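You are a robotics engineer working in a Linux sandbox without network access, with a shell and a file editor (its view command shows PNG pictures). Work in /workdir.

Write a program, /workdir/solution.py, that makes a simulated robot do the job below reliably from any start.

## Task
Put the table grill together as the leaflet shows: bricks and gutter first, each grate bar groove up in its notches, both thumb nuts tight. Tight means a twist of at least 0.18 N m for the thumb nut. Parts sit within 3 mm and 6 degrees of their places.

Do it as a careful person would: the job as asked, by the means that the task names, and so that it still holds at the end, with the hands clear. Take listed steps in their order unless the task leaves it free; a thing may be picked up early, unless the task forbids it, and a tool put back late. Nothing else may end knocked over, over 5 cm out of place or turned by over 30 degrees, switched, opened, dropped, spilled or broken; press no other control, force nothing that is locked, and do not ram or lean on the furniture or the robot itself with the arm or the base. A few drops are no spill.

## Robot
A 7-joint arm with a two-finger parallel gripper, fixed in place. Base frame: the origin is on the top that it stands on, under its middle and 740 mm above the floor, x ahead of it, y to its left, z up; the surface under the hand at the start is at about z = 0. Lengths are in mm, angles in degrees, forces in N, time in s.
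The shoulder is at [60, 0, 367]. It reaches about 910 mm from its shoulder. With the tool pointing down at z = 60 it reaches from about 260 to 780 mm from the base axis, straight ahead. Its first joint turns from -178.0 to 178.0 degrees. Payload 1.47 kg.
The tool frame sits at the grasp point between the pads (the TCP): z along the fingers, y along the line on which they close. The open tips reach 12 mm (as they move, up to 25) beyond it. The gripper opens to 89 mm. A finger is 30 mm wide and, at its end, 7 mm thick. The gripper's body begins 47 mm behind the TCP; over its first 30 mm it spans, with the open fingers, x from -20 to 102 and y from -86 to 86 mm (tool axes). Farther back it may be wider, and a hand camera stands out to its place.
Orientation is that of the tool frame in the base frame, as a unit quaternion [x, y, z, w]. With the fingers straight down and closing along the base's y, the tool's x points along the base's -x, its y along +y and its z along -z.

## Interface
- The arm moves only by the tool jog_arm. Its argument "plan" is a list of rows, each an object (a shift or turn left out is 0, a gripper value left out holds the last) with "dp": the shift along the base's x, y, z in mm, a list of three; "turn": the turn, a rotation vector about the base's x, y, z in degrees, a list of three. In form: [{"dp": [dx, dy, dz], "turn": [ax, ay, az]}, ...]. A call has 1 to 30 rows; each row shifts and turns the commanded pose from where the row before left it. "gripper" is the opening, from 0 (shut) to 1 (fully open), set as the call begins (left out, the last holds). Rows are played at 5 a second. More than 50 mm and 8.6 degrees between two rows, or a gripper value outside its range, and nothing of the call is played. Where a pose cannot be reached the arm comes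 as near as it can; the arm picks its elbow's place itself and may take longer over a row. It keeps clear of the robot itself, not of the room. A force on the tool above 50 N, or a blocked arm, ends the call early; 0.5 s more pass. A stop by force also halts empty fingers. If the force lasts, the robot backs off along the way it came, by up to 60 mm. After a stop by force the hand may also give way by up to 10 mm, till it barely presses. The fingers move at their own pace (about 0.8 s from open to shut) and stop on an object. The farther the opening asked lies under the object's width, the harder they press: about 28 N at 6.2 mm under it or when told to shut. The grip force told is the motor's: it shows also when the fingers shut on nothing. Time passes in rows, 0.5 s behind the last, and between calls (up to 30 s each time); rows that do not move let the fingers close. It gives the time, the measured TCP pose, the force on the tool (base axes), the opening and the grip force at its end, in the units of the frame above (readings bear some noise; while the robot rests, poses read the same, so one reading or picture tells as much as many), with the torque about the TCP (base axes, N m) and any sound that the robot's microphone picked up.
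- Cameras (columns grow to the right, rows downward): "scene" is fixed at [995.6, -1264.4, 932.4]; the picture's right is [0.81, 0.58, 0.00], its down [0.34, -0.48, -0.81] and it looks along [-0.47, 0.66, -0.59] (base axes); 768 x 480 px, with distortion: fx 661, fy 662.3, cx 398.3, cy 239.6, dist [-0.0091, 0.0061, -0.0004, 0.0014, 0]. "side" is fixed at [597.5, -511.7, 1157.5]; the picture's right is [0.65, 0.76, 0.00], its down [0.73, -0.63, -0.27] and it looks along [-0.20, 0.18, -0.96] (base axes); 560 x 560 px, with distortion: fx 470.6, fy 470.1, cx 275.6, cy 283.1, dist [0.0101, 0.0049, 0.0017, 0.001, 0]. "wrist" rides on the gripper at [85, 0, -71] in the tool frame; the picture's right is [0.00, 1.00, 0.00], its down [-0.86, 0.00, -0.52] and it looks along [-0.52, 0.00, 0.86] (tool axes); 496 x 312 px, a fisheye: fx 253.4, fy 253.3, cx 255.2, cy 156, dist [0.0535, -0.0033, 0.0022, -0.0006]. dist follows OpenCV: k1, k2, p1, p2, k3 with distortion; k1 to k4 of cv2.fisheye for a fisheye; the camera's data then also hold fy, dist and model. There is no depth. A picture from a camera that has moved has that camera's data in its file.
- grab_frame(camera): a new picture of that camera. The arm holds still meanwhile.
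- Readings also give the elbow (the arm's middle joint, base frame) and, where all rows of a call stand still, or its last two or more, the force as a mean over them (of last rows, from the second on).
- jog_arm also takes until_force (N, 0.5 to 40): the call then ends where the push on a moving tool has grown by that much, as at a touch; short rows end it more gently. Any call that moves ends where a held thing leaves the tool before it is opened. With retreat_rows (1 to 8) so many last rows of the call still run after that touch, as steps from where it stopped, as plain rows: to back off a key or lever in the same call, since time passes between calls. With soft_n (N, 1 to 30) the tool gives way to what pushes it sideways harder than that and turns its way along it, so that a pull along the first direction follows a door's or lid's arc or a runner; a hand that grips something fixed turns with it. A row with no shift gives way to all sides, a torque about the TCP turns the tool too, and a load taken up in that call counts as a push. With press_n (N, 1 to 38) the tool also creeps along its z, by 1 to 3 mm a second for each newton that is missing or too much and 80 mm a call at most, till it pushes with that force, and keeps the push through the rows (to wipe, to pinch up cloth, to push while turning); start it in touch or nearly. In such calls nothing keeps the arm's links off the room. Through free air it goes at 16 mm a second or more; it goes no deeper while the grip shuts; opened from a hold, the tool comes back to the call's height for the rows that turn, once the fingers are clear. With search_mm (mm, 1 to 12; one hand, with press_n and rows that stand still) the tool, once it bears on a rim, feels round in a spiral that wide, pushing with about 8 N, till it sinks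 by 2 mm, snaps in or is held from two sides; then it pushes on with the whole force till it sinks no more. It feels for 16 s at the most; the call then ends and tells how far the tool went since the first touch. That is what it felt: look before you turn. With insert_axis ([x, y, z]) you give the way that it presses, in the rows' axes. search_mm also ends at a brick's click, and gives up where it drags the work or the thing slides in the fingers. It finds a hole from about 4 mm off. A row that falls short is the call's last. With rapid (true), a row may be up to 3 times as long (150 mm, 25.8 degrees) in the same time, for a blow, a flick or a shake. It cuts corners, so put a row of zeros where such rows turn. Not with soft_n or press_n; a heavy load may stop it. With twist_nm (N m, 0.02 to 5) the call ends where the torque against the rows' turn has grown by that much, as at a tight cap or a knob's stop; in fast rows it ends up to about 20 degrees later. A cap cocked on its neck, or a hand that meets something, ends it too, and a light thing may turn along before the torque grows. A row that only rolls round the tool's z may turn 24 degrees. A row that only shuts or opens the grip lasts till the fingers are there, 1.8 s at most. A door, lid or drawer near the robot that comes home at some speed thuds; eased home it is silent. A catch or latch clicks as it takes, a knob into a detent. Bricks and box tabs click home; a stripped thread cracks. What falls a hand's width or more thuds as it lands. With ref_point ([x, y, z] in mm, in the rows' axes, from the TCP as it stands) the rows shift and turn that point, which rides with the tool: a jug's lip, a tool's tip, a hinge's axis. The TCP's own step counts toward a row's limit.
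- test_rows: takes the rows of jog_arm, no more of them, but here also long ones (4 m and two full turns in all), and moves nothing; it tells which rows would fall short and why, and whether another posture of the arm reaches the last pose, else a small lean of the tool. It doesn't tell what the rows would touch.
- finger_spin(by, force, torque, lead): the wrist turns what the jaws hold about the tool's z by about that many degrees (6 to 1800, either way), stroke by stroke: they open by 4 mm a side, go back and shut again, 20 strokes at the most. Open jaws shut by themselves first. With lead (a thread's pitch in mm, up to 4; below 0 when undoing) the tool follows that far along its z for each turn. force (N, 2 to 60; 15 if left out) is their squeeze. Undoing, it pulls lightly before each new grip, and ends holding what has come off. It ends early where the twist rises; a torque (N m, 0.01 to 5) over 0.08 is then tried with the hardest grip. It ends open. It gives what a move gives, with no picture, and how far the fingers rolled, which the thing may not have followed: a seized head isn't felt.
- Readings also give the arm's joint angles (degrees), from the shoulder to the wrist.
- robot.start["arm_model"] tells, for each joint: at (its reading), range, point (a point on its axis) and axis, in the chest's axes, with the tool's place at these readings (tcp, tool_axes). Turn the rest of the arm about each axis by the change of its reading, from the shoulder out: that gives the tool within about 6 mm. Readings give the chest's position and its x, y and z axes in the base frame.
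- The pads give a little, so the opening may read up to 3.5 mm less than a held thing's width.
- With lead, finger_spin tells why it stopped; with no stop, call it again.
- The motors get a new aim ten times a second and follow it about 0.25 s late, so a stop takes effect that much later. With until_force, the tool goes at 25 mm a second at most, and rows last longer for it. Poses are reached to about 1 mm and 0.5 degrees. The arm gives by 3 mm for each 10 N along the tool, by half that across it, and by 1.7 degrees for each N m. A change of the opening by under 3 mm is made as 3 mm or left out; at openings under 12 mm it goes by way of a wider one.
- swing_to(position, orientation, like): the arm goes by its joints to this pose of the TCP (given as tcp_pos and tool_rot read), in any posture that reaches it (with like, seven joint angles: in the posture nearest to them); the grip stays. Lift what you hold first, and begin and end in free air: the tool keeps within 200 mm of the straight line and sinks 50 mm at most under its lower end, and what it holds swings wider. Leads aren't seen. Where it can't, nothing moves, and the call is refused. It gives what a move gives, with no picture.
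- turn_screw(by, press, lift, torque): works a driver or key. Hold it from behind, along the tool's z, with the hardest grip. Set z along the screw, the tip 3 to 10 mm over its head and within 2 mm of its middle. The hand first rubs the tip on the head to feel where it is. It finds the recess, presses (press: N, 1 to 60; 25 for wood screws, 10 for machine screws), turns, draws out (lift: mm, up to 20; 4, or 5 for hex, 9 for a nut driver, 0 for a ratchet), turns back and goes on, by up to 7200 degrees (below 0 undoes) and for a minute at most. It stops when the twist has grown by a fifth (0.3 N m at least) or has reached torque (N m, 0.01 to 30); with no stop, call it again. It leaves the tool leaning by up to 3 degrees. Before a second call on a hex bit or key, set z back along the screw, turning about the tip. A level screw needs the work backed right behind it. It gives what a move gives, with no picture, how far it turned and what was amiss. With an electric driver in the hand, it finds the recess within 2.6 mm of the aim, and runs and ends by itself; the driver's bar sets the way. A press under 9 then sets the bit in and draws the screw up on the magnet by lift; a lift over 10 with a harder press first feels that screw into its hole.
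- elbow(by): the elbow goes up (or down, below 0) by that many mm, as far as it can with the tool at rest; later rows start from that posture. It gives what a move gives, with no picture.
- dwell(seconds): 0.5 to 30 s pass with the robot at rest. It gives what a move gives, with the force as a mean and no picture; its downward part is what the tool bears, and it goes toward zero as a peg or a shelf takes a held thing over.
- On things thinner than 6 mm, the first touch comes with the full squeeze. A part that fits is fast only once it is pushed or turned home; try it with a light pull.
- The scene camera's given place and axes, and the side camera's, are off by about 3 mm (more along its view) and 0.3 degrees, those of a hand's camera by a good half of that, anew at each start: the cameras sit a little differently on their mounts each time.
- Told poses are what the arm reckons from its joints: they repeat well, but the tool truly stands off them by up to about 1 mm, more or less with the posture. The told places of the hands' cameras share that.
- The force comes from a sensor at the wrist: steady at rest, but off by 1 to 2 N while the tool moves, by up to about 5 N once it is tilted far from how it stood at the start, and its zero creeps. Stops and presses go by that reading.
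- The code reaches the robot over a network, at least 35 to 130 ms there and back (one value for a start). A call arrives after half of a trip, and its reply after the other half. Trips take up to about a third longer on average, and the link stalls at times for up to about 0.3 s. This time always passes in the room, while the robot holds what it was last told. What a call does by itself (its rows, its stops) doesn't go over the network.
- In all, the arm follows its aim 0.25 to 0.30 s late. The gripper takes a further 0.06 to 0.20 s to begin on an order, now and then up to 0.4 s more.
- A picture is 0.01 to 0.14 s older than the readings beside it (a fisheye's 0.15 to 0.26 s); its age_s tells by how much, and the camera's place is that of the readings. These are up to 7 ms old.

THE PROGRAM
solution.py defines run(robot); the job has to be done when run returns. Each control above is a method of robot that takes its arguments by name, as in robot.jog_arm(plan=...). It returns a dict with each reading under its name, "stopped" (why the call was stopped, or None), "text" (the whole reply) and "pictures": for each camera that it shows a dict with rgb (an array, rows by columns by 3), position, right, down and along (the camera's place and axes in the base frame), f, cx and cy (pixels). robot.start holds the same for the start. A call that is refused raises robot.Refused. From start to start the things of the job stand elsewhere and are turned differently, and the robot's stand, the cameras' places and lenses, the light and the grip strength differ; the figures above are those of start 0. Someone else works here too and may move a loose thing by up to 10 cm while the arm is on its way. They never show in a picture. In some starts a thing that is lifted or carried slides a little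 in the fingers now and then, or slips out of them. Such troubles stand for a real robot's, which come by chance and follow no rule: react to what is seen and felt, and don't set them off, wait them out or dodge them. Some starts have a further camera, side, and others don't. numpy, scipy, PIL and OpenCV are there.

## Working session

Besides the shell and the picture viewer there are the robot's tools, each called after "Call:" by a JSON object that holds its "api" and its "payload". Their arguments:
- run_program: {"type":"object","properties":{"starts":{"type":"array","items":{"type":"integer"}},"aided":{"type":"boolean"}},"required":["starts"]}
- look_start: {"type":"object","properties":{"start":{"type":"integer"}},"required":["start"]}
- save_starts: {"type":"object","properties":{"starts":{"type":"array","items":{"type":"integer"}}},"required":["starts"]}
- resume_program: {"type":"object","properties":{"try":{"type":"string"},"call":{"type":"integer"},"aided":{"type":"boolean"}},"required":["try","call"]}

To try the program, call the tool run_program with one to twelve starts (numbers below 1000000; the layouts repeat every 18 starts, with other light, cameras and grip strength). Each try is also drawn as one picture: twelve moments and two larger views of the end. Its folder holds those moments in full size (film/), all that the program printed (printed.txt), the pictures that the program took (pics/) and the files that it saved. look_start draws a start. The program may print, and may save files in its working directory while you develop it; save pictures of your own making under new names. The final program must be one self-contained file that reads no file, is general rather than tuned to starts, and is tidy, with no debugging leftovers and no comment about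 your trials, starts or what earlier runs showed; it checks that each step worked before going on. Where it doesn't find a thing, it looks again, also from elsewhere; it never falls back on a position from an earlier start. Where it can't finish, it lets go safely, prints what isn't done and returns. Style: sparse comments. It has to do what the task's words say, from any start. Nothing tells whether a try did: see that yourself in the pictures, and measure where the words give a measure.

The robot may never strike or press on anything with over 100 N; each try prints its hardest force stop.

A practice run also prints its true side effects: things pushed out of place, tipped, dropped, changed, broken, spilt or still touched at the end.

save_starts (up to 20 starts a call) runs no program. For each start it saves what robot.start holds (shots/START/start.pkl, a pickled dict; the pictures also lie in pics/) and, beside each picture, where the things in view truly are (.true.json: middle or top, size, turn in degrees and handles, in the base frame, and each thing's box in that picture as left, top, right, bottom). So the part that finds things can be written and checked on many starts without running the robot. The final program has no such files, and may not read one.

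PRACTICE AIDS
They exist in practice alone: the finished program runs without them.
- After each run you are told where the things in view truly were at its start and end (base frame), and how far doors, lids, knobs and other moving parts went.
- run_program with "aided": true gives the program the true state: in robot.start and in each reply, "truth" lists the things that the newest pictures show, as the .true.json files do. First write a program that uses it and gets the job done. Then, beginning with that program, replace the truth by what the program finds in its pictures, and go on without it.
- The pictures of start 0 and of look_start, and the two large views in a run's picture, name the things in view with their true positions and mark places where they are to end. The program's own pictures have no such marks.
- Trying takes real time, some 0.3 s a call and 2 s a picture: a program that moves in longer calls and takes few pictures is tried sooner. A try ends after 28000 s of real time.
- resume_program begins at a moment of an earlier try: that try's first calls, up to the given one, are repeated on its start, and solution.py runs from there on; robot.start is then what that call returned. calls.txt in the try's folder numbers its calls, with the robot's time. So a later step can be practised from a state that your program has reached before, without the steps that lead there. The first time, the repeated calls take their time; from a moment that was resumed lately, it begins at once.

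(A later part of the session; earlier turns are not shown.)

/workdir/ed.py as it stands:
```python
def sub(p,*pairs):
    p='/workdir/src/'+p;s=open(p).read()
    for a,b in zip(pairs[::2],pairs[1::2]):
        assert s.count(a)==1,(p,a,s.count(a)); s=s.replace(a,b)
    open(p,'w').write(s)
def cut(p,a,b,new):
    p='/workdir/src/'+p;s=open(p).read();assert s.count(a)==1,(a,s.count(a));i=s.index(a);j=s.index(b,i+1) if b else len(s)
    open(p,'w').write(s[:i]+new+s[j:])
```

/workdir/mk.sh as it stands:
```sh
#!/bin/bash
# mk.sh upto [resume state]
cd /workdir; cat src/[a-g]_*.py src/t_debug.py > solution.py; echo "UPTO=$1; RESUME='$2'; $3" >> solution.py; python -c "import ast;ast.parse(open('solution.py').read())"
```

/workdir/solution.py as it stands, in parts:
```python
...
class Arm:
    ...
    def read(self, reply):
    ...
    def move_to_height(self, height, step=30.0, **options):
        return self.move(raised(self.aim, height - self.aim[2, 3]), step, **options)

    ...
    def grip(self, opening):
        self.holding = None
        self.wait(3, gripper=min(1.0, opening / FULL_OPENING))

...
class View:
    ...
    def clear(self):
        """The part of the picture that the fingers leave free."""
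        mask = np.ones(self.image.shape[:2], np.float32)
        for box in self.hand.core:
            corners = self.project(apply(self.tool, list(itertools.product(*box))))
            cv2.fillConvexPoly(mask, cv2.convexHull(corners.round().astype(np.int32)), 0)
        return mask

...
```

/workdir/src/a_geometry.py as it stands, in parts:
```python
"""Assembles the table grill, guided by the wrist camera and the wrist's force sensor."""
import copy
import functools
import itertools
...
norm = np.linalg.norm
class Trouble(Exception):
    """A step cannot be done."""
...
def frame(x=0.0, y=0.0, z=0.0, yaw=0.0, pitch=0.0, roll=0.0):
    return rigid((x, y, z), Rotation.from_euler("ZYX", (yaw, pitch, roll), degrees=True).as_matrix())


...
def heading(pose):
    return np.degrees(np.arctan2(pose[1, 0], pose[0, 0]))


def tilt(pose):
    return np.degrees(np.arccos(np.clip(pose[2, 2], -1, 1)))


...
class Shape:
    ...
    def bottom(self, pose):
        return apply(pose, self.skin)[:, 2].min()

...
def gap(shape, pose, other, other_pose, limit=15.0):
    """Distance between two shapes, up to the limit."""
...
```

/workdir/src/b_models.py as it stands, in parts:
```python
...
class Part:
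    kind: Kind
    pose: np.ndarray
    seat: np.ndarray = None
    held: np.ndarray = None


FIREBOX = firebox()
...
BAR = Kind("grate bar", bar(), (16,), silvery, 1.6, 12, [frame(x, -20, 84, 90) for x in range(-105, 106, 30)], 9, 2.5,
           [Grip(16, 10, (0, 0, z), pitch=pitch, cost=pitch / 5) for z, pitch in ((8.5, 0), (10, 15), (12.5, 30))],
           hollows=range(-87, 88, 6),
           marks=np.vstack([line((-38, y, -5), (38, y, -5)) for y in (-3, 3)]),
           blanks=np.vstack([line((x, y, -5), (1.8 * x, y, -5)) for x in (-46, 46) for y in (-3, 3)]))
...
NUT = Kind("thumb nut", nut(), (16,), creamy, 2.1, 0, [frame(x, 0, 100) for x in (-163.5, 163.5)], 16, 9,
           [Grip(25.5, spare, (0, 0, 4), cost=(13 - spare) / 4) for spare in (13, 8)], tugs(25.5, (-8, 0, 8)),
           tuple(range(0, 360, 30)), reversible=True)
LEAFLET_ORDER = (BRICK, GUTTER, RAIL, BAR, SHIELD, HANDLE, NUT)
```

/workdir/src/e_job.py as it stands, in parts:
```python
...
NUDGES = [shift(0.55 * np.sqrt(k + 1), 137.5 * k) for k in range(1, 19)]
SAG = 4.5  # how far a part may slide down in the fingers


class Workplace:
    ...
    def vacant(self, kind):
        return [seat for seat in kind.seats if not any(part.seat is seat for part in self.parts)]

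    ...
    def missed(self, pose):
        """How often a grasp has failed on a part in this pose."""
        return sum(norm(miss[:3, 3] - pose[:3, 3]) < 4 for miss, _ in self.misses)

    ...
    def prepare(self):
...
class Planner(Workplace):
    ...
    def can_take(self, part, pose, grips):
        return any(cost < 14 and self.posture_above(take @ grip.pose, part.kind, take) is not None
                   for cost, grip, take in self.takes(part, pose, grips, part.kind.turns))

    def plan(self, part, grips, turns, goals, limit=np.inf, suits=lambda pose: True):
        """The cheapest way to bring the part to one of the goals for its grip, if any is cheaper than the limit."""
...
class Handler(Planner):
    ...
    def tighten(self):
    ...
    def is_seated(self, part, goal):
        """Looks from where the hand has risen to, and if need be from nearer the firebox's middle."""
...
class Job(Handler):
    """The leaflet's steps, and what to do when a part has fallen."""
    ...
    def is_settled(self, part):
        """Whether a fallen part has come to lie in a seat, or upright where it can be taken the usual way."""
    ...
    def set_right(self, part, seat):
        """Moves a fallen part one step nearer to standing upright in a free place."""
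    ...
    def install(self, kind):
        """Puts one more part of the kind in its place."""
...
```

```bash
cd /workdir; sed -n 300,600p src/e_job.py
```

```text
        """The grip, the tool's pose and the shift by which a part can be drawn free, if there are any."""
        kind, options = part.kind, []
        for cost, grip, take in self.takes(part, part.pose, kind.tugs, kind.turns):
            before = take @ grip.pose @ frame(z=-35)
            if cost < np.inf and self.posture_above(before, kind, take) is not None:
                options.append((cost + self.room(before, grip.opening, part), grip, take @ grip.pose))
        for _, grip, tool in sorted(options, key=lambda option: option[0])[:2]:
            for length, bearing in itertools.product(range(20, 141, 20), range(0, 360, 30)):
                way = [shift(each, bearing) for each in range(10, length + 11, 10)]
                if (self.inset(kind.shape, way[-1] @ part.pose) > -15
                        and all(self.is_free(part, step @ part.pose) for step in way[-2:])
                        and all(self.clearance(kind.shape, step @ part.pose, part) > 2
                                and self.clearance(hand(grip.opening), step @ tool, part) > 0 for step in way)):
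                    return grip, tool, way[-1]
        return None


class Handler(Planner):
    """Takes parts up and puts them down."""

    def draw_out(self, part, grip, tool, change):
        """Drags a part over the table."""
        arm, before = self.arm, tool @ frame(z=-35)
        high = self.above(before, part.kind, part.pose)
        arm.grip(grip.opening)
        arm.swing(high)
        if arm.move(before, step=5, until_force=8) and arm.move(tool, step=3, until_force=5):
            arm.grip(0)
            arm.move(change @ raised(tool, 1), step=3, until_force=8)
            part.pose = frame(*(arm.pose - tool)[:2, 3]) @ part.pose
            arm.grip(grip.opening)
        arm.move(arm.aim @ frame(z=-35))
        arm.move(high)

    def is_still_there(self, part):
        """Looks at the part from close by. After a grasp has failed here, a doubtful look is passed."""
        pose, share = refine([self.look()], part.kind.shape, part.pose, (0.3, 0.3, 0, 0, 0, 0.2), self.things(part),
                             credit=20)
        return share > 0.4 and norm(difference(part.pose, pose)) < 3 or self.missed(part.pose) > 0

    def line_up(self, part, grip):
        """Centres the fingers on a fallen part by a look from close by."""
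        part.pose, _ = refine([self.look()], part.kind.shape, part.pose, (0, 2.5, 0, 0, 0, 1), self.things(part),
                              inv(grip.held))
        return self.arm.move(part.pose @ grip.pose @ frame(z=-30), step=3, until_force=5)

    def pick(self, part, grip):
        """Takes the part and lifts it to carrying height. False if the fingers didn't get it."""
        arm, tool, fallen = self.arm, part.pose @ grip.pose, grip.lie is not None
        high = self.above(tool, part.kind, part.pose)
        taken = (arm.move(tool @ frame(z=-30) if fallen else raised(tool, 30), step=5, until_force=8)
                 and (self.line_up(part, grip) if fallen else self.is_still_there(part))
                 and (arm.move(tool := part.pose @ grip.pose, step=3, until_force=5)
                      or fallen and norm(difference(arm.pose, tool)[:3]) < 3))
        if taken:
            arm.grip(0)
            taken = abs(arm.width - grip.width) < (min(7, grip.width / 2) if fallen else 2)
        if taken:
            arm.holding = arm.width
            part.held = frame(*apply(inv(arm.pose), tool[:3, 3]) * (1, 0, 1)) @ grip.held
            taken = arm.move(raised(tool, 40), step=5, until_force=9) if fallen else arm.move(raised(tool, 24), step=8)
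            if not taken:
                arm.move(tool, step=3, until_force=9)
        if not taken:
            self.misses.append((part.pose, tool))
            arm.grip(grip.opening)
            arm.move_to_height(max(arm.aim[2, 3], tool[2, 3] + 30))
        arm.move(high)
        return taken

    def touch_down(self, level):
        """Lowers the tool toward this level until it bears. Returns how far above it that is."""
        self.arm.move_to_height(level - 2, step=0.8, until_force=1.5)
        return self.arm.pose[2, 3] - level

    def lower(self, goal, entry, slack):
        """Feels the held part down to the goal, trying around where it catches. False if it stays caught."""
        arm, level = self.arm, goal[2, 3]
        arm.move(raised(goal, entry + 20))
        arm.move(raised(goal, entry + SAG + 3), step=2.5, until_force=2)
        centre, nudges, lowest = arm.aim, iter(NUDGES), np.inf
        while (height := self.touch_down(level)) > slack:
            arm.move_to_height(level + height + 3)
            if height < lowest - 2.5:
                centre, nudges, lowest = arm.aim, iter(NUDGES), height
                continue
            nudge = next(nudges, None)
            aside = centre if nudge is None else nudge @ centre
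            arm.move(raised(aside, arm.aim[2, 3] - centre[2, 3]), step=1, until_force=3)
            if nudge is None:
                return self.touch_down(level) < slack + SAG
        return True

    def rise(self, part):
        """Lifts the hand straight out and up to carrying height."""
        arm, tool = self.arm, self.arm.aim
        high = self.above(tool, part.kind, tool @ part.held)
        if high[2, 3] > tool[2, 3] + 10:
            arm.move_to_height(min(high[2, 3], tool[2, 3] + part.kind.entry + 20), step=10)
            arm.move(high)

    def let_go(self, part, opening):
        self.arm.grip(opening)
        self.rise(part)

    def put_down(self, part, grip, pose):
        """Brings the held part to this pose on the table or in its rack."""
        arm, tool = self.arm, pose @ inv(part.held)
        self.rise(part)
        arm.swing(self.above(tool, part.kind, pose))
        self.lower(tool, 15, 10)
        arm.move_to_height(tool[2, 3] - 4, step=0.8, until_force=3)
        part.pose = pose
        self.let_go(part, grip.release if grip.lie is None else grip.opening)

    def hover(self, part, plan):
        part.pose = plan.take
        self.arm.grip(plan.grip.opening)
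        self.arm.swing(self.above(plan.take @ plan.grip.pose, part.kind, plan.take))

    def transfer(self, part, plan):
        """Moves a fallen part to its goal on the table. False if the fingers didn't get it."""
        self.hover(part, plan)
        taken = self.pick(part, plan.grip)
        if taken:
            self.put_down(part, plan.grip, self.box @ plan.goal)
        return taken

    def find_in_hand(self, view, part):
        """Corrects where the part sits in the fingers."""
        spread = {RAIL: (0, 0.3, 2, 0.5, 0.1, 0.5), BRICK: (1, 0.3, 2, 0.1, 0.2, 0.3), HANDLE: (1, 0.3, 1, 0.1, 0.2, 0.3),
                  NUT: (0, 0.3, 0.5, 0.1, 0.2, 0.3)}.get(part.kind, (0.2, 0.3, 0.5, 0.1, 0.1, 0.3))
        part.pose, _ = refine([view], part.kind.shape, view.tool @ part.held, spread, axes=inv(part.held))
        part.held = inv(view.tool) @ part.pose

    def insert(self, part, goal):
        """Sets the held part into its seat. False if it doesn't go in."""
        kind = part.kind
        view = self.look(self.above(self.box @ goal @ inv(part.held), kind, self.box @ goal))
        self.find_in_hand(view, part)
        box, share = self.fit_firebox(view, self.box, 0.5)
        if share < 0.55 or norm(difference(self.box, box)) > 1.5:
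            self.refind_firebox(part)
            box = self.box
            self.arm.swing(self.above(box @ goal @ inv(part.held), kind, box @ goal))
        return self.lower(box @ goal @ inv(part.held), kind.entry, kind.slack)

    def tighten(self):
        arm = self.arm
        arm.holding = None
        for _ in range(5):
            arm.read(arm.robot.finger_spin(by=900, torque=0.26, lead=1))
            arm.aim = arm.pose
            if arm.stopped:
                break

    def is_seated(self, part, goal):
        """Looks from where the hand has risen to, and if need be from nearer the firebox's middle."""
        kind, target = part.kind, self.box @ goal
        tool = self.vantage(self.arm.aim, kind, target)
        for share_of_way in (0, 0.3):
            view = self.look(frame(*share_of_way * (self.box[:2, 3] - apply(tool, CAMERA_PLACE)[:2])) @ tool)
            part.pose, share = refine([view], kind.shape, target, (2, 2, 0.5, 0.2, 0.2, 1), self.things(part))
            if share > 0.4 and norm(difference(target, part.pose)[:3]) < 3:
                return True
        return False


class Job(Handler):
    """The leaflet's steps, and what to do when a part has fallen."""

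    def carry(self, part, plan):
        """Takes the part to its seat and lets go of it there. False if it stays where it was."""
        home = part.pose
        try:
            if not self.pick(part, plan.grip) or not self.insert(part, plan.goal):
                return False
            if part.kind is NUT:
                self.tighten()
            self.let_go(part, plan.grip.release)
            return True
        finally:
            if self.arm.holding:
                self.put_down(part, plan.grip, home)

    def fill(self, seat, part, plan):
        """Takes the part to the seat and checks it there. False if it has to be looked for."""
        if not self.carry(part, plan):
            return self.missed(part.pose) < 2
        if self.is_seated(part, plan.goal):
            part.seat = seat
        return part.seat is seat

    def is_settled(self, part):
        """Whether a fallen part has come to lie in a seat, or upright where it can be taken the usual way."""
        kind, middle = part.kind, part.kind.middle(part.pose)
        if abs(part.pose[2, 0]) > 0.06 or tilt(part.pose) > (22 if kind is BAR else 9):
            return False
        level = frame(*middle[:2], -kind.shape.bottom(np.eye(4)), heading(part.pose))
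        for seat in self.vacant(kind):
            goal = min((seat @ frame(yaw=yaw) for yaw in kind.turns), key=lambda goal: norm(self.box @ goal - level))
            if kind is not NUT and norm(kind.middle(self.box @ goal) - middle) < 6 and self.is_seated(part, goal):
                part.seat = seat
                return True
        if kind.rescues or any(gap(kind.shape, level, *rack) < -1 for rack in self.racks):
            level[2, 3] = kind.rest
        if abs(kind.middle(level)[2] - middle[2]) > (7 if kind is BAR else 4):
            return False
        if self.missed(level) < 2 and self.can_take(part, level, kind.grips):
            part.pose = level
            return True
        return False

    def set_right(self, part, seat):
        """Moves a fallen part one step nearer to standing upright in a free place."""
        kind, flat, on_end = part.kind, np.eye(4), frame(pitch=90)
        upright, rolled = ([grip for grip in kind.fetching_grips if (tilt(grip.lie) < 1) == wanted] for wanted in (1, 0))
        laying, tipping = ([grip for grip in kind.tipping_grips if (tilt(grip.lie) < 1) == wanted] for wanted in (1, 0))
        if kind.rescues:
            if plan := self.plan_seating(part, seat, kind.rescues, (0,), 25):
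                self.hover(part, plan)
                return self.fill(seat, part, plan)
            plan = self.plan_transfer(part, rolled, flat, kind.rescues)
        elif not (plan := self.plan_transfer(part, upright + laying, flat, kind.grips)):
            if plan := self.plan_transfer(part, tipping, on_end, laying):
                if not self.transfer(part, plan):
                    return False
                plan = self.plan_transfer(part, laying, flat, kind.grips)
            else:
                plan = self.plan_transfer(part, rolled, flat, tipping + laying)
        if plan is None:
            raise Trouble(f"a {kind.name} has fallen where it cannot be taken up")
        return self.transfer(part, plan)

    def retrieve(self, part, seat):
        """Finds a part that has fallen, and sees to it until it is seated or can be taken the usual way."""
        for _ in range(ATTEMPTS):
            if not self.locate(part):
                return self.parts.remove(part)
            if self.is_settled(part):
                return
            try:
                self.set_right(part, seat)
            except Lost:
                part.pose = self.arm.pose @ part.held
            if part.seat is not None:
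                return
        raise Trouble(f"a fallen {part.kind.name} could not be set right")

    def attempt(self, part, seat):
        """Goes for a loose part. False if it doesn't lie as it should."""
        kind = part.kind
        if kind.tugs and not self.is_free(part, part.pose) and (tug := self.plan_tug(part)):
            self.draw_out(part, *tug)
            return True
        plan = self.plan_seating(part, seat, kind.grips, kind.turns)
        if plan is None:
            return False
        self.arm.grip(plan.grip.opening)
        view = self.look(self.vantage(self.above(plan.take @ plan.grip.pose, kind, plan.take), kind, plan.take))
        found = (self.detect(view, kind, plan.take, 20, 8, self.things(part), 0.3)
                 or self.detect(view, kind, plan.take, 120, 90, self.things(part)))
        if not found:
            return False
        part.pose = found[0]
        return norm(difference(plan.take, part.pose)) > 8 or self.fill(seat, part, plan)

    def install(self, kind):
        """Puts one more part of the kind in its place."""
        seat = self.vacant(kind)[0]
        for _ in range(ATTEMPTS):
            if not self.loose(kind):
                self.survey(kind)
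            if not self.loose(kind):
                raise Trouble(f"no {kind.name} was found")
            part = max(self.loose(kind), key=lambda each: norm(each.pose[:2, 3]))
            try:
                in_order = self.attempt(part, seat)
            except Lost:
                part.pose, in_order = self.arm.pose @ part.held, False
            if not in_order:
                self.retrieve(part, seat)
            if part.seat is not None:
                return
        raise Trouble(f"a {kind.name} could not be put in place")
```

```bash
cd /workdir; cat src/t_debug.py; cat sm.py lg.py ed.py dev.py off.py
```

```text
import pickle, time, os, traceback
np.set_printoptions(precision=2, suppress=True, linewidth=200)
LOG = open('log.txt', 'w'); VIEWS = []; NCALL = [0]; T0 = time.time()
def log(*a): print(*a, file=LOG, flush=True)
def v6(p): return to_vector(p)
KNOWN = ("joints allow a turn about the tool's z of", 'stopped', 'text', 't', 'tcp_pos', 'tool_rot', 'ft_force', 'mean force', 'wrist_torque', 'gripper_width', 'gripper_force', 'joint angles', 'elbow', 'chest position', 'chest axes', 'pictures', 'truth')
class Proxy:
    def __init__(s, r): s.r = r; s.start = r.start; s.Refused = r.Refused; s._g = 0
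    def __getattr__(s, n):
        def call(**k):
            NCALL[0] += 1
            r = getattr(s.r, n)(**k)
            if n != 'grab_frame':
                if n == 'finger_spin': log('    TEXT', r['stopped'])
                o = {a: b for a, b in k.items() if a not in ('plan', 'like', 'orientation', 'position')}
                log(f"    #{NCALL[0]} t={r.get('t')} {n} {len(k.get('plan', ()))} {o} p={r['tcp_pos']} w={r['gripper_width']}/{r['gripper_force']} F={r['ft_force']} M={r['wrist_torque']}", (r['stopped'] or '')[:70],
                    *[f'{a}={b}' for a, b in r.items() if a not in KNOWN and 'stopped' not in a])
            s.last = r; s.grip = r.get('gripper_force', getattr(s, '_g', 0)); s._g = s.grip
            return r
        return call
def spy(owner, name, fmt):
    f = owner[name] if isinstance(owner, dict) else getattr(owner, name)
    def g(*a, **k):
        r = f(*a, **k)
        try: fmt(r, *a, **k)
        except Exception: log(traceback.format_exc())
        return r
    if isinstance(owner, dict): owner[name] = g
    else: setattr(owner, name, g)
def state(job):
    return dict(correction=job.correction, box=job.box, area=job.area, racks=[(s is BAR_RACK, p) for s, p in job.racks], model=job.arm.model, chest=job.arm.chest, aim=job.arm.aim,
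                parts=[(LEAFLET_ORDER.index(p.kind), p.pose, p.seat) for p in job.parts])
def on_look(view, job, *a):
    view.n = NCALL[0]
    pickle.dump(dict(pic=job.arm.robot.last['pictures']['wrist'], pose=job.arm.pose, w=job.arm.width, state=state(job), truth=job.arm.robot.last.get('truth')), open(f'view{NCALL[0]:04d}.pkl', 'wb'))
    log(f'  LOOK {NCALL[0]}', 'aim error', difference(job.arm.aim, job.arm.pose))
    for t in job.arm.robot.last.get('truth') or ():
        c = apply(inv(job.arm.pose), t['centre'])
        if norm(c) < 85 and job.arm.robot.grip > 5: log('  TRUE in hand', t['name'], c, 'yaw %.0f' % ((t['yaw'] - heading(job.arm.pose) + 45) % 90 - 45), 'tilt', t['tilt'])
spy(Job, 'look', on_look)
def shape_name(s): return next((k.name for k in LEAFLET_ORDER if k.shape is s), 'box')
def on_refine(r, views, shape, pose, spread, things=(), axes=np.eye(4), credit=0):
    if len(views) > 1: return
    log(f'  refine {shape_name(shape)} share {r[1]:.2f} change', v6(inv(pose @ axes) @ r[0] @ axes), 'at', r[0][:3, 3], '%.2f' % heading(r[0]))
    pickle.dump((views[0].n, shape_name(shape), pose, r[0]), open('fits.pkl', 'ab'))
spy(globals(), 'refine', on_refine)
spy(globals(), 'slide', lambda r, view, shape, pose, *a: log('  slide %.2f' % (inv(pose) @ r)[0, 3]))
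spy(globals(), 'search', lambda r, view, shape, *a: log('  search', shape_name(shape), np.array([x[0] for x in r])))
spy(Job, 'plan', lambda r, job, part, grips, *a, **k: log(f'  plan {part.kind.name}', r and f'grip {grips.index(r.grip)} take psi %.0f give psi %.0f' % (heading(r.take @ r.grip.pose), heading(job.box @ r.goal @ r.grip.pose))))
spy(Job, 'refind_firebox', lambda r, job, part: log('  REFIND'))
_lower = Job.lower
def lower(job, goal, entry, slack):
    arm = job.arm; mv = arm.move; tries = []
    def move(pose, step=30.0, **o):
        r = mv(pose, step, **o)
        if o.get('until_force') == 1.5:
            d = difference(goal, arm.pose); R = job.box[:3, :3].T
            tries.append(1); log('  TRY uvz', R @ d[:3], 'rot', R @ d[3:], 'F', R @ arm.force, 'M', R @ arm.torque)
        return r
    arm.move = move
    try: r = _lower(job, goal, entry, slack)
    finally: del arm.move
    log('  LOWER', r, len(tries))
    if r and FEEL and entry in (12, 22, 35) and arm.holding:
        home = arm.aim; arm.move(raised(home, 4)); mid = arm.aim; out = []
        for axis in (0, 1):
            e = job.box[:3, axis]; ends = []
            for sign in (1, -1):
                arm.move(frame(*e * 3.5 * sign) @ mid, step=0.5, until_force=1.5)
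                ends.append(difference(goal, arm.pose)[:3] @ e); arm.move(mid)
            out += ['uv'[axis], np.array(ends), 'mid %.2f' % np.mean(ends)]
        log('  WINDOW', entry, *out); arm.move(home, step=1)
    return r
Job.lower = lower
spy(Job, 'pick', lambda r, job, part, grip: log('  HELD', r))
spy(Job, 'find_in_hand', lambda r, job, view, part: log('  INHAND', part.kind.name, '0 lifted'))
spy(Job, 'is_still_there', lambda r, job, part: log('  THERE', part.kind.name, r))
spy(Job, 'draw_out', lambda r, job, part, *a: log('DRAWN', part.kind.name))
spy(Job, 'put_down', lambda r, *a: log('PUT BACK'))
spy(Job, 'is_seated', lambda r, *a: log('  SEATED', r))
_prepare = Job.prepare
def prepare(job):
    _prepare(job)
Job.prepare = prepare
FEEL = False; EXTRA = []
def on_install(r, job, kind):
    log(f'DONE {kind.name} call {NCALL[0]} real {time.time() - T0:.0f}')
    pickle.dump(state(job), open(f'state{NCALL[0]:04d}.pkl', 'wb'))
spy(Job, 'install', on_install)
spy(Job, 'prepare', lambda r, job: (log('PREPARED call', NCALL[0], v6(job.correction), [job.missing(k) for k in LEAFLET_ORDER]), pickle.dump(state(job), open(f'state{NCALL[0]:04d}.pkl', 'wb'))))
def restore(robot, path):
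    s = pickle.load(open(path, 'rb')); robot.start = dict(robot.start, arm_model=s['model']); robot.start['chest position'] = s['chest']
    NCALL[0] = int(path[-8:-4]); job = Job(robot); job.arm.aim = s['aim']
    job.correction, job.box, job.area, job.racks = s['correction'], s['box'], s['area'], [(BAR_RACK if k else RAIL_RACK, p) for k, p in s['racks']]
    job.parts = [Part(LEAFLET_ORDER[k], p, None if q is None else min(LEAFLET_ORDER[k].seats, key=lambda x: norm(x - q))) for k, p, q in s['parts']]
    return job
def desc(kind, p): return f'{kind.middle(p).round(1)} h {heading(p):.0f} tilt {tilt(p):.0f} y_z {p[2, 1]:.2f}'
def true_near(job, kind, p):
    T = [t for t in job.arm.robot.last.get('truth') or () if kind.name.split()[-1] in t['name']]
    t = min(T, key=lambda t: norm(np.array(t['centre']) - kind.middle(p)), default=None)
    return t and (t['centre'], t['yaw'], t['tilt'])
_around = Job.look_around
def around(job, kind, pose):
    views = _around(job, kind, pose); job.seen = [v.n for v in views]; return views
Job.look_around = around
_sight = Job.sight
def sight(job, part):
    guess = part.pose; r = _sight(job, part)
    log('SIGHT', part.kind.name, r, job.seen, desc(part.kind, part.pose), 'true', true_near(job, part.kind, part.pose))
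    pickle.dump(dict(kind=LEAFLET_ORDER.index(part.kind), fell=guess, found=r and part.pose, views=job.seen, truth=job.arm.robot.last.get('truth'), part=job.parts.index(part), label=LABEL[0]), open(f'drop{NCALL[0]:04d}.pkl', 'wb'))
    return r
Job.sight = sight; LABEL = [None]
spy(globals(), 'discover', lambda r, *a: log('  discover', np.array([x[0] for x in r])))
spy(globals(), 'settle', lambda r, *a: log('  settle %.2f' % r[1]))
spy(Job, 'is_settled', lambda r, job, part: log('SETTLED', r, part.seat is not None))
spy(Job, 'transfer', lambda r, job, part, plan: log('TRANSFER', r, desc(part.kind, job.box @ plan.goal)))
_retrieve = Job.retrieve
def retrieve(job, part, seat):
    log('FELL', NCALL[0], part.kind.name, 'from', part.pose[:3, 3].round()); pickle.dump(dict(state(job), fallen=job.parts.index(part)), open(f'state{NCALL[0]:04d}.pkl', 'wb'))
    _retrieve(job, part, seat)
Job.retrieve = retrieve
_insert = Job.insert
def insert(job, part, goal):
    """Lets the held part fall somewhere on its way, if the test asks for it."""
    key = (part.kind.name, len(job.vacant(part.kind)))
    if not DROPS or key in DROPPED or RNG[0].random() > DROPS.get(part.kind, 0):
        DROPPED.add(key); return _insert(job, part, goal)
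    DROPPED.add(key); arm, rng = job.arm, RNG[0]
    end = job.above(job.box @ goal @ inv(part.held), part.kind, job.box @ goal)
    j0, j1, f = arm.posture(arm.aim), arm.posture(end), np.clip(rng.uniform(-0.3, 1.1), 0, 1)
    arm.swing(arm.forward(j0 + f * (j1 - j0))[0]); arm.holding = None
    arm.wait(5, gripper=min(1, (arm.width + 30) / 88)); log('FORCED', part.kind.name, 'f %.2f' % f)
    raise Lost('forced')
Job.insert = insert; DROPS = None; DROPPED = set(); RNG = [None]
def rolltest(job, kind):
    """Lays a part on the bench in each roll, and looks at it."""
    part = max(job.loose(kind), key=lambda each: norm(each.pose[:2, 3]))
    LABEL[0] = part.pose; ok = job.sight(part); LABEL[0] = None
    part.pose = frame(*kind.middle(part.pose)[:2], kind.rest, heading(part.pose))
    plan = job.plan_transfer(part, [g for g in kind.fetching_grips if tilt(g.lie) < 1], np.eye(4), kind.tipping_grips)
    if not plan or not job.transfer(part, plan): log('ROLLTEST no fetch'); return
    for angle in (90, 180, -90, 0):
        now = [g for g in kind.tipping_grips if tilt(part.pose @ g.lie) < 25]
        then = [g for g in kind.tipping_grips if tilt(frame(roll=angle) @ g.lie) < 1]
        plan = job.plan_transfer(part, now, frame(pitch=90), then)
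        if not plan or not job.transfer(part, plan): log('ROLLTEST failed'); return
        plan = job.plan_transfer(part, then, np.eye(4), kind.tipping_grips)
        if not plan or not job.transfer(part, plan): log('ROLLTEST failed'); return
        LABEL[0] = want = part.pose; job.sight(part); LABEL[0] = None
        log('ROLL', kind.name, angle, 'error', difference(want @ frame(z=kind.size[2] / 2), part.pose @ frame(z=kind.size[2] / 2)))
        part.pose = min((kind.rolled(part.pose @ frame(yaw=y), a) for a in (0, 90, 180, 270) for y in (0, 180)), key=lambda p: norm(difference(want, p)[3:]))
    job.is_settled(part)
ROLLS = ()
def run(robot):
    robot = Proxy(robot); RNG[0] = np.random.default_rng(int(robot.start['pictures']['wrist']['rgb'].sum()) if 'wrist' in robot.start['pictures'] else 0)
    try:
        if RESUME:
            job = restore(robot, RESUME); fallen = pickle.load(open(RESUME, 'rb')).get('fallen')
            if fallen is not None:
                part = job.parts[fallen]; DROPPED.add((part.kind.name, len(job.vacant(part.kind)))); job.retrieve(part, job.vacant(part.kind)[0])
        else: job = Job(robot); job.prepare()
        for kind in LEAFLET_ORDER[:UPTO]:
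            if kind in ROLLS: rolltest(job, kind)
            while job.vacant(kind): job.install(kind)
        for kind in LEAFLET_ORDER[UPTO:]:
            if kind in ROLLS: rolltest(job, kind)
    except Exception:
        log(traceback.format_exc()); print(traceback.format_exc()[-100:]); robot.grab_frame(camera='scene')
import sys,re,glob
for d in sorted(glob.glob(f'/workdir/runs/{sys.argv[1]}*'),key=lambda x:int(x.split('start')[1])):
    L=open(d+'/log.txt').read().split('\n');out=[];cur='';fell=[]
    for l in L:
        if l.startswith('  LOWER'): cur+=l.split()[2]+('' if 'True' in l else '!')+','
        if l.startswith('PUT BACK'): cur+='PB,'
        if l.startswith('  plan'): cur+='.'
        if 'left the tool' in l: cur+='LOST,'
        if l.startswith('  HELD') and 'False' in l: cur+='NH,'
        if l.startswith('DRAWN'): cur+='DR,'
        if l.startswith('FELL'): fell.append(l)
        if l.startswith('  SEATED False'): cur+='NS,'
        if l.startswith('    #') and 'stopped' in l and 'as much as' not in l and 'twist' not in l and 'left the' not in l: cur+='['+l.split()[0]+']'
        if 'sound' in l: cur+='(snd)'
        if l.startswith('DONE'): out.append(l.split()[2 if l.split()[2]!='call' else 1][:3]+cur[1:].rstrip(','));cur=''
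    print(d.split('_start')[-1],' '.join(out),'|',cur,[x for x in L if 'Trouble:' in x or 'Error' in x][-1:])
    for f in fell: print('     ',f)
import sys,re
d,a,b=sys.argv[1],int(sys.argv[2]),int(sys.argv[3]);mode=sys.argv[4] if len(sys.argv)>4 else ''
import glob
n=0
for l in open(glob.glob(f'/workdir/runs/{d}')[0]+'/log.txt'):
    l=l.rstrip()
    m=re.match(r'    #(\d+)',l)
    if m: n=int(m.group(1))
    if a<=n<=b:
        if m:
            if 'q' in mode and 'stopped' not in l and 'sound' not in l: continue
            if 'q' in mode and 'as much as' in l and 't' not in mode: continue
            l=re.sub(r' t=\S+','',l).replace('jog_arm','j').replace("'",'').replace(', ',' ').replace('until_force','uf')[3:170]
        if l.startswith('  LOOK'): l=l.split('aim')[0]
        if l.startswith('  refine'): l=l.replace('change','')
        print(re.sub(r' +',' ',l))
def sub(p,*pairs):
    p='/workdir/src/'+p;s=open(p).read()
    for a,b in zip(pairs[::2],pairs[1::2]):
        assert s.count(a)==1,(p,a,s.count(a)); s=s.replace(a,b)
    open(p,'w').write(s)
def cut(p,a,b,new):
    p='/workdir/src/'+p;s=open(p).read();assert s.count(a)==1,(a,s.count(a));i=s.index(a);j=s.index(b,i+1) if b else len(s)
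    open(p,'w').write(s[:i]+new+s[j:])
import pickle,glob,json,time,sys
SCORES=[]
for f in sorted(glob.glob('/workdir/src/[a-g]_*.py')): exec(compile(open(f).read().replace('        best[(np.abs(apply','        SCORES.append(best.max()); best[(np.abs(apply'),f,'exec'))
np.set_printoptions(precision=2,suppress=True,linewidth=200)
def survey(s,corr=np.eye(4)):
    return {d['name']:View(d['pic'],d['pose'],d['w'],corr) for d in pickle.load(open(glob.glob(f'/workdir/runs/00[89]_start{s}/survey.pkl')[0],'rb'))}
def truth(s):
    T={}
    for c in('scene','side'):
        try: t=json.load(open(f'/workdir/shots/{s}/pics/000_{c}.true.json'))['things']
        except FileNotFoundError: continue
        for x in t: T[(x['name'],tuple(x['centre']))]=x['yaw']
    return T
def xyy(p): return np.r_[p[:3,3],heading(p)]
def draw(view,items,s=2,things=()):
    im=cv2.resize(np.ascontiguousarray(view.image[:,:,::-1]).astype('u1'),None,fx=s,fy=s,interpolation=cv2.INTER_CUBIC)
    for k,(shape,pose) in enumerate(items):
        P=apply(pose,shape.edges[:,:3]);P=P[view.shows(P,[*items,*things])]
        for p in view.project(P): cv2.circle(im,tuple(np.round(p*s+(s-1)/2).astype(int)),0,[(0,255,0),(0,0,255),(255,0,255)][k%3],-1)
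    return im
def sheet(ims,cols,out='/workdir/v/a.png'):
    ims=list(ims)
    while len(ims)%cols: ims.append(0*ims[0])
    cv2.imwrite(out,np.vstack([np.hstack(ims[i:i+cols]) for i in range(0,len(ims),cols)]))
def rundir(r): return r if r.startswith('/') else (glob.glob(f'/workdir/runs/{r}') or glob.glob(f'/workdir/runs/{r}*'))[0]
def loadview(r,n):
    d=pickle.load(open(f'{rundir(r)}/view{n:04d}.pkl','rb'));v=View(d['pic'],d['pose'],d['w'],d['state']['correction']);v.state=d['state'];return v
def fits(r,n):
    f=open(f'{rundir(r)}/fits.pkl','rb');o=[]
    try:
        while 1:
            x=pickle.load(f)
            if x[0]==n:o.append(x[1:])
    except EOFError: return o
SH={k.name:k.shape for k in LEAFLET_ORDER};SH['box']=FIREBOX
def show(r,ns,cols=2,s=2,marks=True):
    ims=[]
    for n in ns:
        v=loadview(r,n);im=draw(v,[(SH[k],q) for k,p,q in fits(r,n)] if marks else [],s);cv2.putText(im,f'{r} {n}',(4,16),0,0.5,(0,255,255),1);ims.append(im)
    sheet(ims,cols)
def rectify(v,F,ax,val,xr,yr,res=0.2,g=0.6,grid=5):
    i,j={'z':(0,1),'u':(1,2),'v':(0,2)}[ax];k=3-i-j
    X,Y=np.meshgrid(np.arange(*xr,res),np.arange(yr[1],yr[0],-res));P=np.zeros(X.shape+(3,));P[...,i]=X;P[...,j]=Y;P[...,k]=val
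    im=v.sample(v.image,v.project(apply(F,P)),cv2.INTER_CUBIC);im=np.ascontiguousarray((255*(np.clip(im,0,255)/255)**g).astype('u1')[:,:,::-1])
    for x in range(-300,300,grid):
        for y in range(-300,300,grid):
            p=(int(round((x-xr[0])/res)),int(round((yr[1]-y)/res)));cv2.circle(im,p,0,(0,0,255),-1)
            if y==0 and x%(2*grid)==0: cv2.putText(im,str(x),(p[0]-10,im.shape[0]-3),0,0.4,(0,255,255),1)
            if x==0: cv2.putText(im,str(y),(0,p[1]+4),0,0.4,(0,255,255),1)
    return im
if __name__=='__main__': show(sys.argv[1],[int(x) for x in sys.argv[3:]],2 if sys.argv[2]!='s' else 3,2 if sys.argv[2]!='s' else 1,sys.argv[2]=='m')
exec(open('/workdir/dev.py').read().split("if __name__")[0])
def loadjob(s):
    if isinstance(s,str): s=pickle.load(open(s,'rb'))
    job=Job.__new__(Job);arm=job.arm=Arm.__new__(Arm);arm.model,arm.chest=s['model'],s['chest'];arm.aim=arm.pose=s['aim'];arm.joints=arm.posture(s['aim']);job.misses=[]
    job.correction, job.box, job.area = s['correction'], s['box'], s['area']
    job.parts = [Part(LEAFLET_ORDER[k], p, None if q is None else min(LEAFLET_ORDER[k].seats, key=lambda x: norm(x - q))) for k, p, q in s['parts']]
    job.racks=[(BAR_RACK if r[0] else RAIL_RACK,r[1]) if isinstance(r,tuple) else (RAIL_RACK,r) for r in s['racks']]
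    if not any(isinstance(r,tuple) for r in s['racks']): job.racks+=[(BAR_RACK,p.pose) for p in job.loose(BAR)]
    return job
def firststate(d): return sorted(glob.glob(d+'/state*.pkl'))[0]
```

View /workdir/start0/pics/000_scene.png

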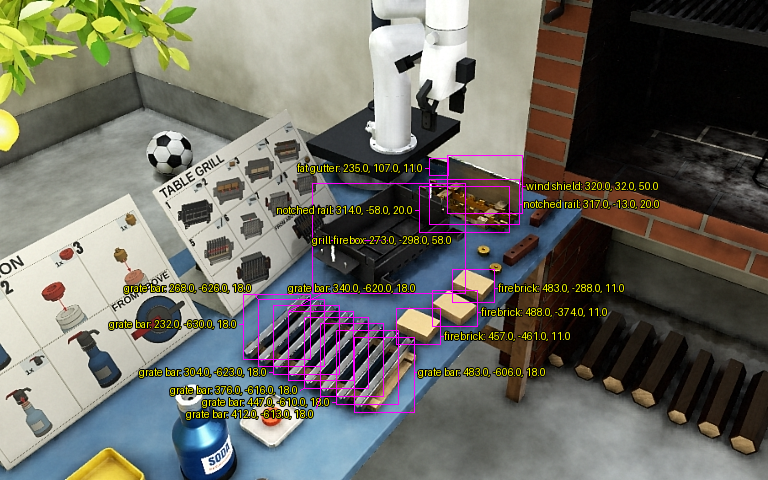

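```bash
cd /workdir; grep -h "TEXT" runs/*/log.txt | sort | uniq -c | sort -rn | cut -c1-260; grep -h -B6 -A6 "finger_spin" runs/024_start*/log.txt | cut -c1-220 | head -50; ls runs | tail -30; df -h /workdir | tail -1
```

```text
     28     TEXT None
     14     TEXT the twist at the wrist rose to the torque asked for
    #637 t=1013.0 jog_arm 1 {} p=[275.4, -474.7, 166.3] w=26.5/27.6 F=[0.0, -0.6, -0.1] M=[0.09, -0.01, -0.01] 
    #638 t=1015.0 jog_arm 7 {'until_force': 2} p=[275.3, -474.3, 148.7] w=26.5/26.7 F=[-0.2, -0.5, -0.4] M=[0.08, -0.04, -0.02] 
    #639 t=1019.3 jog_arm 27 {'until_force': 1.5} p=[275.2, -474.2, 135.6] w=26.1/26.7 F=[-0.4, -0.1, 0.5] M=[0.05, -0.05, -0.01] stopped in row 18: the force on the tool changed by as much as was ask
  TRY uvz [-0.12  0.12  6.04] rot [0.04 0.03 0.17] F [-0.14  0.39  0.5 ] M [-0.05 -0.05 -0.01]
  LOWER True 1
    TEXT None
    #640 t=1070.9 finger_spin 0 {'by': 900, 'torque': 0.26, 'lead': 1} p=[274.8, -474.7, 132.2] w=39.4/0.0 F=[-0.2, -0.7, 0.5] M=[0.11, -0.04, -0.01]  fingers rolled=900.0 strokes=6
    TEXT None
    #641 t=1132.6 finger_spin 0 {'by': 900, 'torque': 0.26, 'lead': 1} p=[275.6, -475.9, 129.0] w=38.2/0.1 F=[-0.2, -0.9, 0.6] M=[0.14, -0.05, -0.01]  fingers rolled=900.0 strokes=7
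    TEXT the twist at the wrist rose to the torque asked for
    #642 t=1169.0 finger_spin 0 {'by': 900, 'torque': 0.26, 'lead': 1} p=[275.5, -474.9, 128.5] w=38.2/0.0 F=[-0.3, -0.7, 0.7] M=[0.11, -0.07, -0.01] the twist at the wrist rose to the torque asked for fingers rolled=350
    #643 t=1170.6 jog_arm 3 {'gripper': 0.365990990990991} p=[275.5, -474.9, 128.5] w=32.4/0.1 F=[-0.3, -0.9, 0.7] M=[0.13, -0.07, -0.01] 
    #644 t=1172.0 jog_arm 4 {} p=[275.3, -474.8, 164.8] w=32.4/0.0 F=[-0.1, -0.9, 0.8] M=[0.13, -0.04, -0.01] 
    #645 t=1172.8 jog_arm 1 {} p=[275.5, -474.6, 184.4] w=32.4/0.1 F=[-0.3, -0.8, 0.7] M=[0.13, -0.06, -0.01] 
    #646 t=1173.8 jog_arm 2 {} p=[275.6, -474.9, 184.6] w=32.4/0.0 F=[-0.3, -0.8, 0.6] M=[0.13, -0.06, -0.01] 
  LOOK 647 aim error [ 0.1   0.    0.01 -0.   -0.   -0.  ]
  refine thumb nut share 0.64 change [ 1.16 -0.57  0.1   0.01 -0.    0.  ] at [ 275.79 -473.95  100.05] 54.73
--
    #666 t=1201.0 jog_arm 1 {} p=[304.0, -149.5, 165.0] w=26.9/27.0 F=[-0.2, -0.7, 0.1] M=[0.1, -0.04, -0.01] 
    #667 t=1203.0 jog_arm 7 {'until_force': 2} p=[304.5, -149.1, 148.9] w=26.9/26.8 F=[0.0, -0.7, 0.0] M=[0.11, -0.03, 0.0] 
    #668 t=1207.1 jog_arm 27 {'until_force': 1.5} p=[304.7, -149.2, 135.7] w=26.9/27.1 F=[-0.1, -0.9, 0.8] M=[0.14, -0.01, -0.02] stopped in row 18: the force on the tool changed by as much as was ask
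  TRY uvz [ 0.16 -0.31  6.26] rot [-0.1  -0.01 -0.02] F [-0.91  0.02  0.8 ] M [ 0.   -0.14 -0.02]
  LOWER True 1
    TEXT None
    #669 t=1267.8 finger_spin 0 {'by': 900, 'torque': 0.26, 'lead': 1} p=[304.3, -150.2, 133.5] w=41.0/0.1 F=[0.2, -0.9, 0.7] M=[0.12, 0.02, 0.0]  fingers rolled=900.0 strokes=7
    TEXT None
    #670 t=1329.0 finger_spin 0 {'by': 900, 'torque': 0.26, 'lead': 1} p=[304.1, -149.2, 131.7] w=40.6/0.0 F=[0.2, -1.0, 0.8] M=[0.15, 0.02, 0.0]  fingers rolled=900.0 strokes=7
    TEXT the twist at the wrist rose to the torque asked for
    #671 t=1366.0 finger_spin 0 {'by': 900, 'torque': 0.26, 'lead': 1} p=[304.3, -149.8, 129.9] w=40.6/0.1 F=[0.1, -0.6, 1.1] M=[0.09, -0.01, 0.0] the twist at the wrist rose to the torque asked for fingers rolled=346.0 
    #672 t=1367.3 jog_arm 3 {'gripper': 0.365990990990991} p=[304.3, -149.8, 129.9] w=32.4/0.1 F=[0.1, -0.6, 1.2] M=[0.09, 0.0, 0.0] 
    #673 t=1368.7 jog_arm 4 {} p=[304.4, -150.2, 166.0] w=32.4/0.3 F=[-0.1, -0.7, 1.0] M=[0.1, -0.04, -0.01] 
    #674 t=1369.5 jog_arm 1 {} p=[304.5, -150.2, 184.1] w=32.4/0.0 F=[0.0, -0.7, 0.8] M=[0.1, -0.01, -0.01] 
    #675 t=1370.5 jog_arm 2 {} p=[304.7, -150.3, 184.0] w=32.4/0.0 F=[0.1, -0.6, 0.9] M=[0.08, 0.0, -0.01] 
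  LOOK 676 aim error [-0.3  -0.5  -0.36  0.    0.    0.  ]
  refine thumb nut share 0.78 change [ 1.15 -1.21  0.1  -0.    0.01  0.  ] at [ 303.36 -149.98  100.18] -95.27
--
    #653 t=1090.5 jog_arm 1 {} p=[271.8, -476.4, 165.5] w=26.0/27.7 F=[1.0, -0.8, -1.0] M=[0.12, 0.14, -0.01] 
    #654 t=1092.5 jog_arm 7 {'until_force': 2} p=[271.3, -475.6, 148.2] w=26.0/27.5 F=[1.2, -0.9, -1.1] M=[0.13, 0.18, 0.0] 
    #655 t=1096.6 jog_arm 27 {'until_force': 1.5} p=[271.2, -475.4, 135.6] w=25.2/27.8 F=[0.3, 0.4, -1.0] M=[0.15, 0.17, 0.0] stopped in row 17: the force on the tool changed by as much as was ask
  TRY uvz [0.74 0.05 6.14] rot [-0.04  0.02  0.04] F [ 0.4 -0.3 -1. ] M [ 0.17 -0.15 -0.  ]
  LOWER True 1
    TEXT None
    #656 t=1148.3 finger_spin 0 {'by': 900, 'torque': 0.26, 'lead': 1} p=[271.6, -475.1, 134.5] w=38.4/0.1 F=[1.2, -0.9, -0.3] M=[0.14, 0.17, 0.0]  fingers rolled=900.0 strokes=6
    TEXT None
    #657 t=1209.0 finger_spin 0 {'by': 900, 'torque': 0.26, 'lead': 1} p=[270.5, -475.7, 132.6] w=38.4/0.1 F=[1.2, -0.7, -0.3] M=[0.12, 0.17, -0.01]  fingers rolled=900.0 strokes=6
    TEXT the twist at the wrist rose to the torque asked for
    #658 t=1244.9 finger_spin 0 {'by': 900, 'torque': 0.26, 'lead': 1} p=[270.6, -475.5, 132.4] w=38.4/0.0 F=[1.0, -0.9, -0.6] M=[0.14, 0.14, 0.0] the twist at the wrist rose to the torque asked for fingers rolled=377.0 
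    #659 t=1246.4 jog_arm 3 {'gripper': 0.365990990990991} p=[270.6, -475.5, 132.4] w=32.5/0.0 F=[0.9, -0.7, -0.6] M=[0.1, 0.13, 0.0] 
    #660 t=1247.8 jog_arm 4 {} p=[270.9, -474.9, 169.0] w=32.5/0.1 F=[0.9, -0.7, -0.9] M=[0.11, 0.12, -0.01] 
    #661 t=1248.6 jog_arm 1 {} p=[270.4, -475.1, 184.6] w=32.5/0.1 F=[1.1, -0.6, -0.8] M=[0.1, 0.17, -0.02] 
024_start25
024_start26
024_start27
024_start28
024_start29
025_start30
025_start31
025_start32
025_start33
025_start34
025_start35
025_start36
025_start37
025_start38
025_start39
025_start40
025_start41
026_start22
026_start23
026_start29
027_start23
027_start29
028_start30
028_start31
028_start32
028_start33
028_start36
028_start37
029_start32
029_start36
/dev/vda        252G  4.6G   77G   6% /
```

```bash
cd /workdir; ls runs/024_start25 | grep -v -E "^(view|state)" ; cat runs/024_start25/printed.txt | head -40 | cut -c1-600; grep -h "finger_spin" runs/*/log.txt | grep -o "p=\[[^]]*\].*" | grep "rose" | sed 's/F=.*torque asked for//' 
```

```text
calls.txt
film
film.png
fits.pkl
log.txt
pics
printed.txt
solution.py
p=[236.2, -458.1, 129.9] w=38.4/0.1 F=[0.1, -0.7, 0.2] M=[0.1, 0.03, -0.01] the twist at the wrist rose to the torque ask
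p=[275.7, -473.4, 129.0] w=38.5/0.2 F=[-0.3, 0.1, 0.0] M=[-0.02, -0.04, 0.01] the twist at the wrist rose to the torque ask fingers rolled=394.0 strokes=4
p=[304.6, -148.9, 125.8] w=38.5/0.0 F=[0.0, -0.1, 0.0] M=[0.0, 0.01, 0.01] the twist at the wrist rose to the torque ask fingers rolled=373.0 strokes=5
p=[275.5, -474.9, 128.5] w=38.2/0.0  fingers rolled=350.0 strokes=5
p=[304.3, -149.8, 129.9] w=40.6/0.1  fingers rolled=346.0 strokes=5
p=[270.6, -475.5, 132.4] w=38.4/0.0  fingers rolled=377.0 strokes=4
p=[267.0, -149.9, 128.6] w=40.4/0.1  fingers rolled=402.0 strokes=5
p=[227.8, -478.9, 130.9] w=38.4/0.1  fingers rolled=352.0 strokes=4
p=[243.0, -153.1, 129.4] w=38.4/0.0  fingers rolled=353.0 strokes=4
p=[244.4, -448.5, 124.9] w=38.0/0.0  fingers rolled=343.0 strokes=4
p=[246.7, -123.4, 126.0] w=38.0/0.1  fingers rolled=480.0 strokes=5
p=[218.0, -525.5, 131.5] w=38.5/0.0  fingers rolled=375.0 strokes=4
p=[236.7, -199.7, 128.5] w=40.3/0.0  fingers rolled=375.0 strokes=5
p=[267.8, -472.1, 131.4] w=38.3/0.1  fingers rolled=343.0 strokes=4
p=[240.3, -147.4, 128.6] w=40.9/0.0  fingers rolled=362.0 strokes=5
p=[220.0, -470.5, 131.0] w=40.5/0.1  fingers rolled=363.0 strokes=4
p=[251.7, -146.8, 126.5] w=38.1/0.0  fingers rolled=382.0 strokes=5
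```

```bash
cd /workdir; cp -r src src_old030; cat > t.py <<'EOF'
from ed import *
sub('a_geometry.py','import copy\n','import contextlib\nimport copy\n')
sub('b_models.py','''    held: np.ndarray = None
''','''    held: np.ndarray = None
    insertions: int = 0
''')
cut('e_job.py','    def tighten(self):','    def is_seated(','''    def tighten(self):
        """Spins the held nut down its thread until the twist tells that it is tight."""
        arm, lowest, turned = self.arm, self.arm.pose[2, 3] - 6, 0
        arm.holding = None
        while turned < 4000:
            reply = arm.robot.finger_spin(by=900, torque=TWIST, lead=1)
            arm.read(reply)
            arm.aim, turned = arm.pose, turned + max(reply["fingers rolled"], 300)
            if "rose to the torque" in arm.stopped and turned > 1400:
                return
            arm.move_to_height(max(arm.pose[2, 3], lowest))
        raise Trouble("a thumb nut did not get tight")

    def withdraw(self):
        """Sets down whatever is still held and raises the hand clear."""
        arm = self.arm
        with contextlib.suppress(Trouble, arm.robot.Refused):
            if arm.holding:
                arm.move_to_height(0, step=3, until_force=3)
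                arm.grip(arm.width + 10)
        with contextlib.suppress(arm.robot.Refused):
            arm.move_to_height(max(arm.aim[2, 3], 250), step=15)

''')
sub('e_job.py','SAG = 4.5  # how far a part may slide down in the fingers\n','SAG = 4.5  # how far a part may slide down in the fingers\nTWIST = 0.26  # N m, with a margin over the 0.18 that count as tight\n',
'''        if self.is_seated(part, plan.goal):
            part.seat = seat
''','''        part.insertions += 1
        if part.kind is NUT or self.is_seated(part, plan.goal):
            part.seat = seat
''')
cut('e_job.py','    def is_settled(self, part):','    def set_right(','''    def is_settled(self, part):
        """Whether a fallen part stands upright where it can be taken the usual way, or has kept to its seat."""
        kind, middle = part.kind, part.kind.middle(part.pose)
        if abs(part.pose[2, 0]) > 0.06 or tilt(part.pose) > (22 if kind is BAR else 9):
            return False
        level = frame(*middle[:2], -kind.shape.bottom(np.eye(4)), heading(part.pose))
        seat = min(self.vacant(kind), key=lambda each: norm(kind.middle(self.box @ each) - middle))
        if norm(kind.middle(self.box @ seat) - middle) < 8:
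            level[2, 3] = seat[2, 3]
            if part.insertions > 1:
                part.seat = seat
                return True
        elif kind.rescues or any(gap(kind.shape, level, *rack) < -1 for rack in self.racks):
            level[2, 3] = kind.rest
        if (abs(kind.middle(level)[2] - middle[2]) > (7 if kind is BAR else 4) or self.missed(level) > 1
                or not self.can_take(part, level, kind.grips)):
            return False
        part.pose = level
        return True

''')
open('src/f_run.py','w').write('''

def run(robot):
    job = Job(robot)
    try:
        job.prepare()
        for kind in LEAFLET_ORDER:
            while job.vacant(kind):
                job.install(kind)
    except (Trouble, robot.Refused) as trouble:
        print(f"Stopped: {trouble}.")
    job.withdraw()
    undone = [f"{len(job.vacant(kind))} x {kind.name}" for kind in LEAFLET_ORDER if job.vacant(kind)]
    print("Not in place: " + ", ".join(undone) if undone else "The grill is put together.")
''')
sub('t_debug.py',"robot.grab_frame(camera='scene')\n","robot.grab_frame(camera='scene')\n    job.withdraw(); print([len(job.vacant(k)) for k in LEAFLET_ORDER])\n")
EOF
python t.py && ./mk.sh 7 '' '' && cat > mkf.sh <<'EOF'
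#!/bin/bash
cd /workdir; cat src/[a-g]_*.py > solution.py; python -c "import ast;ast.parse(open('solution.py').read())"; wc solution.py
EOF
chmod +x mkf.sh
```

```text
(no output)
```

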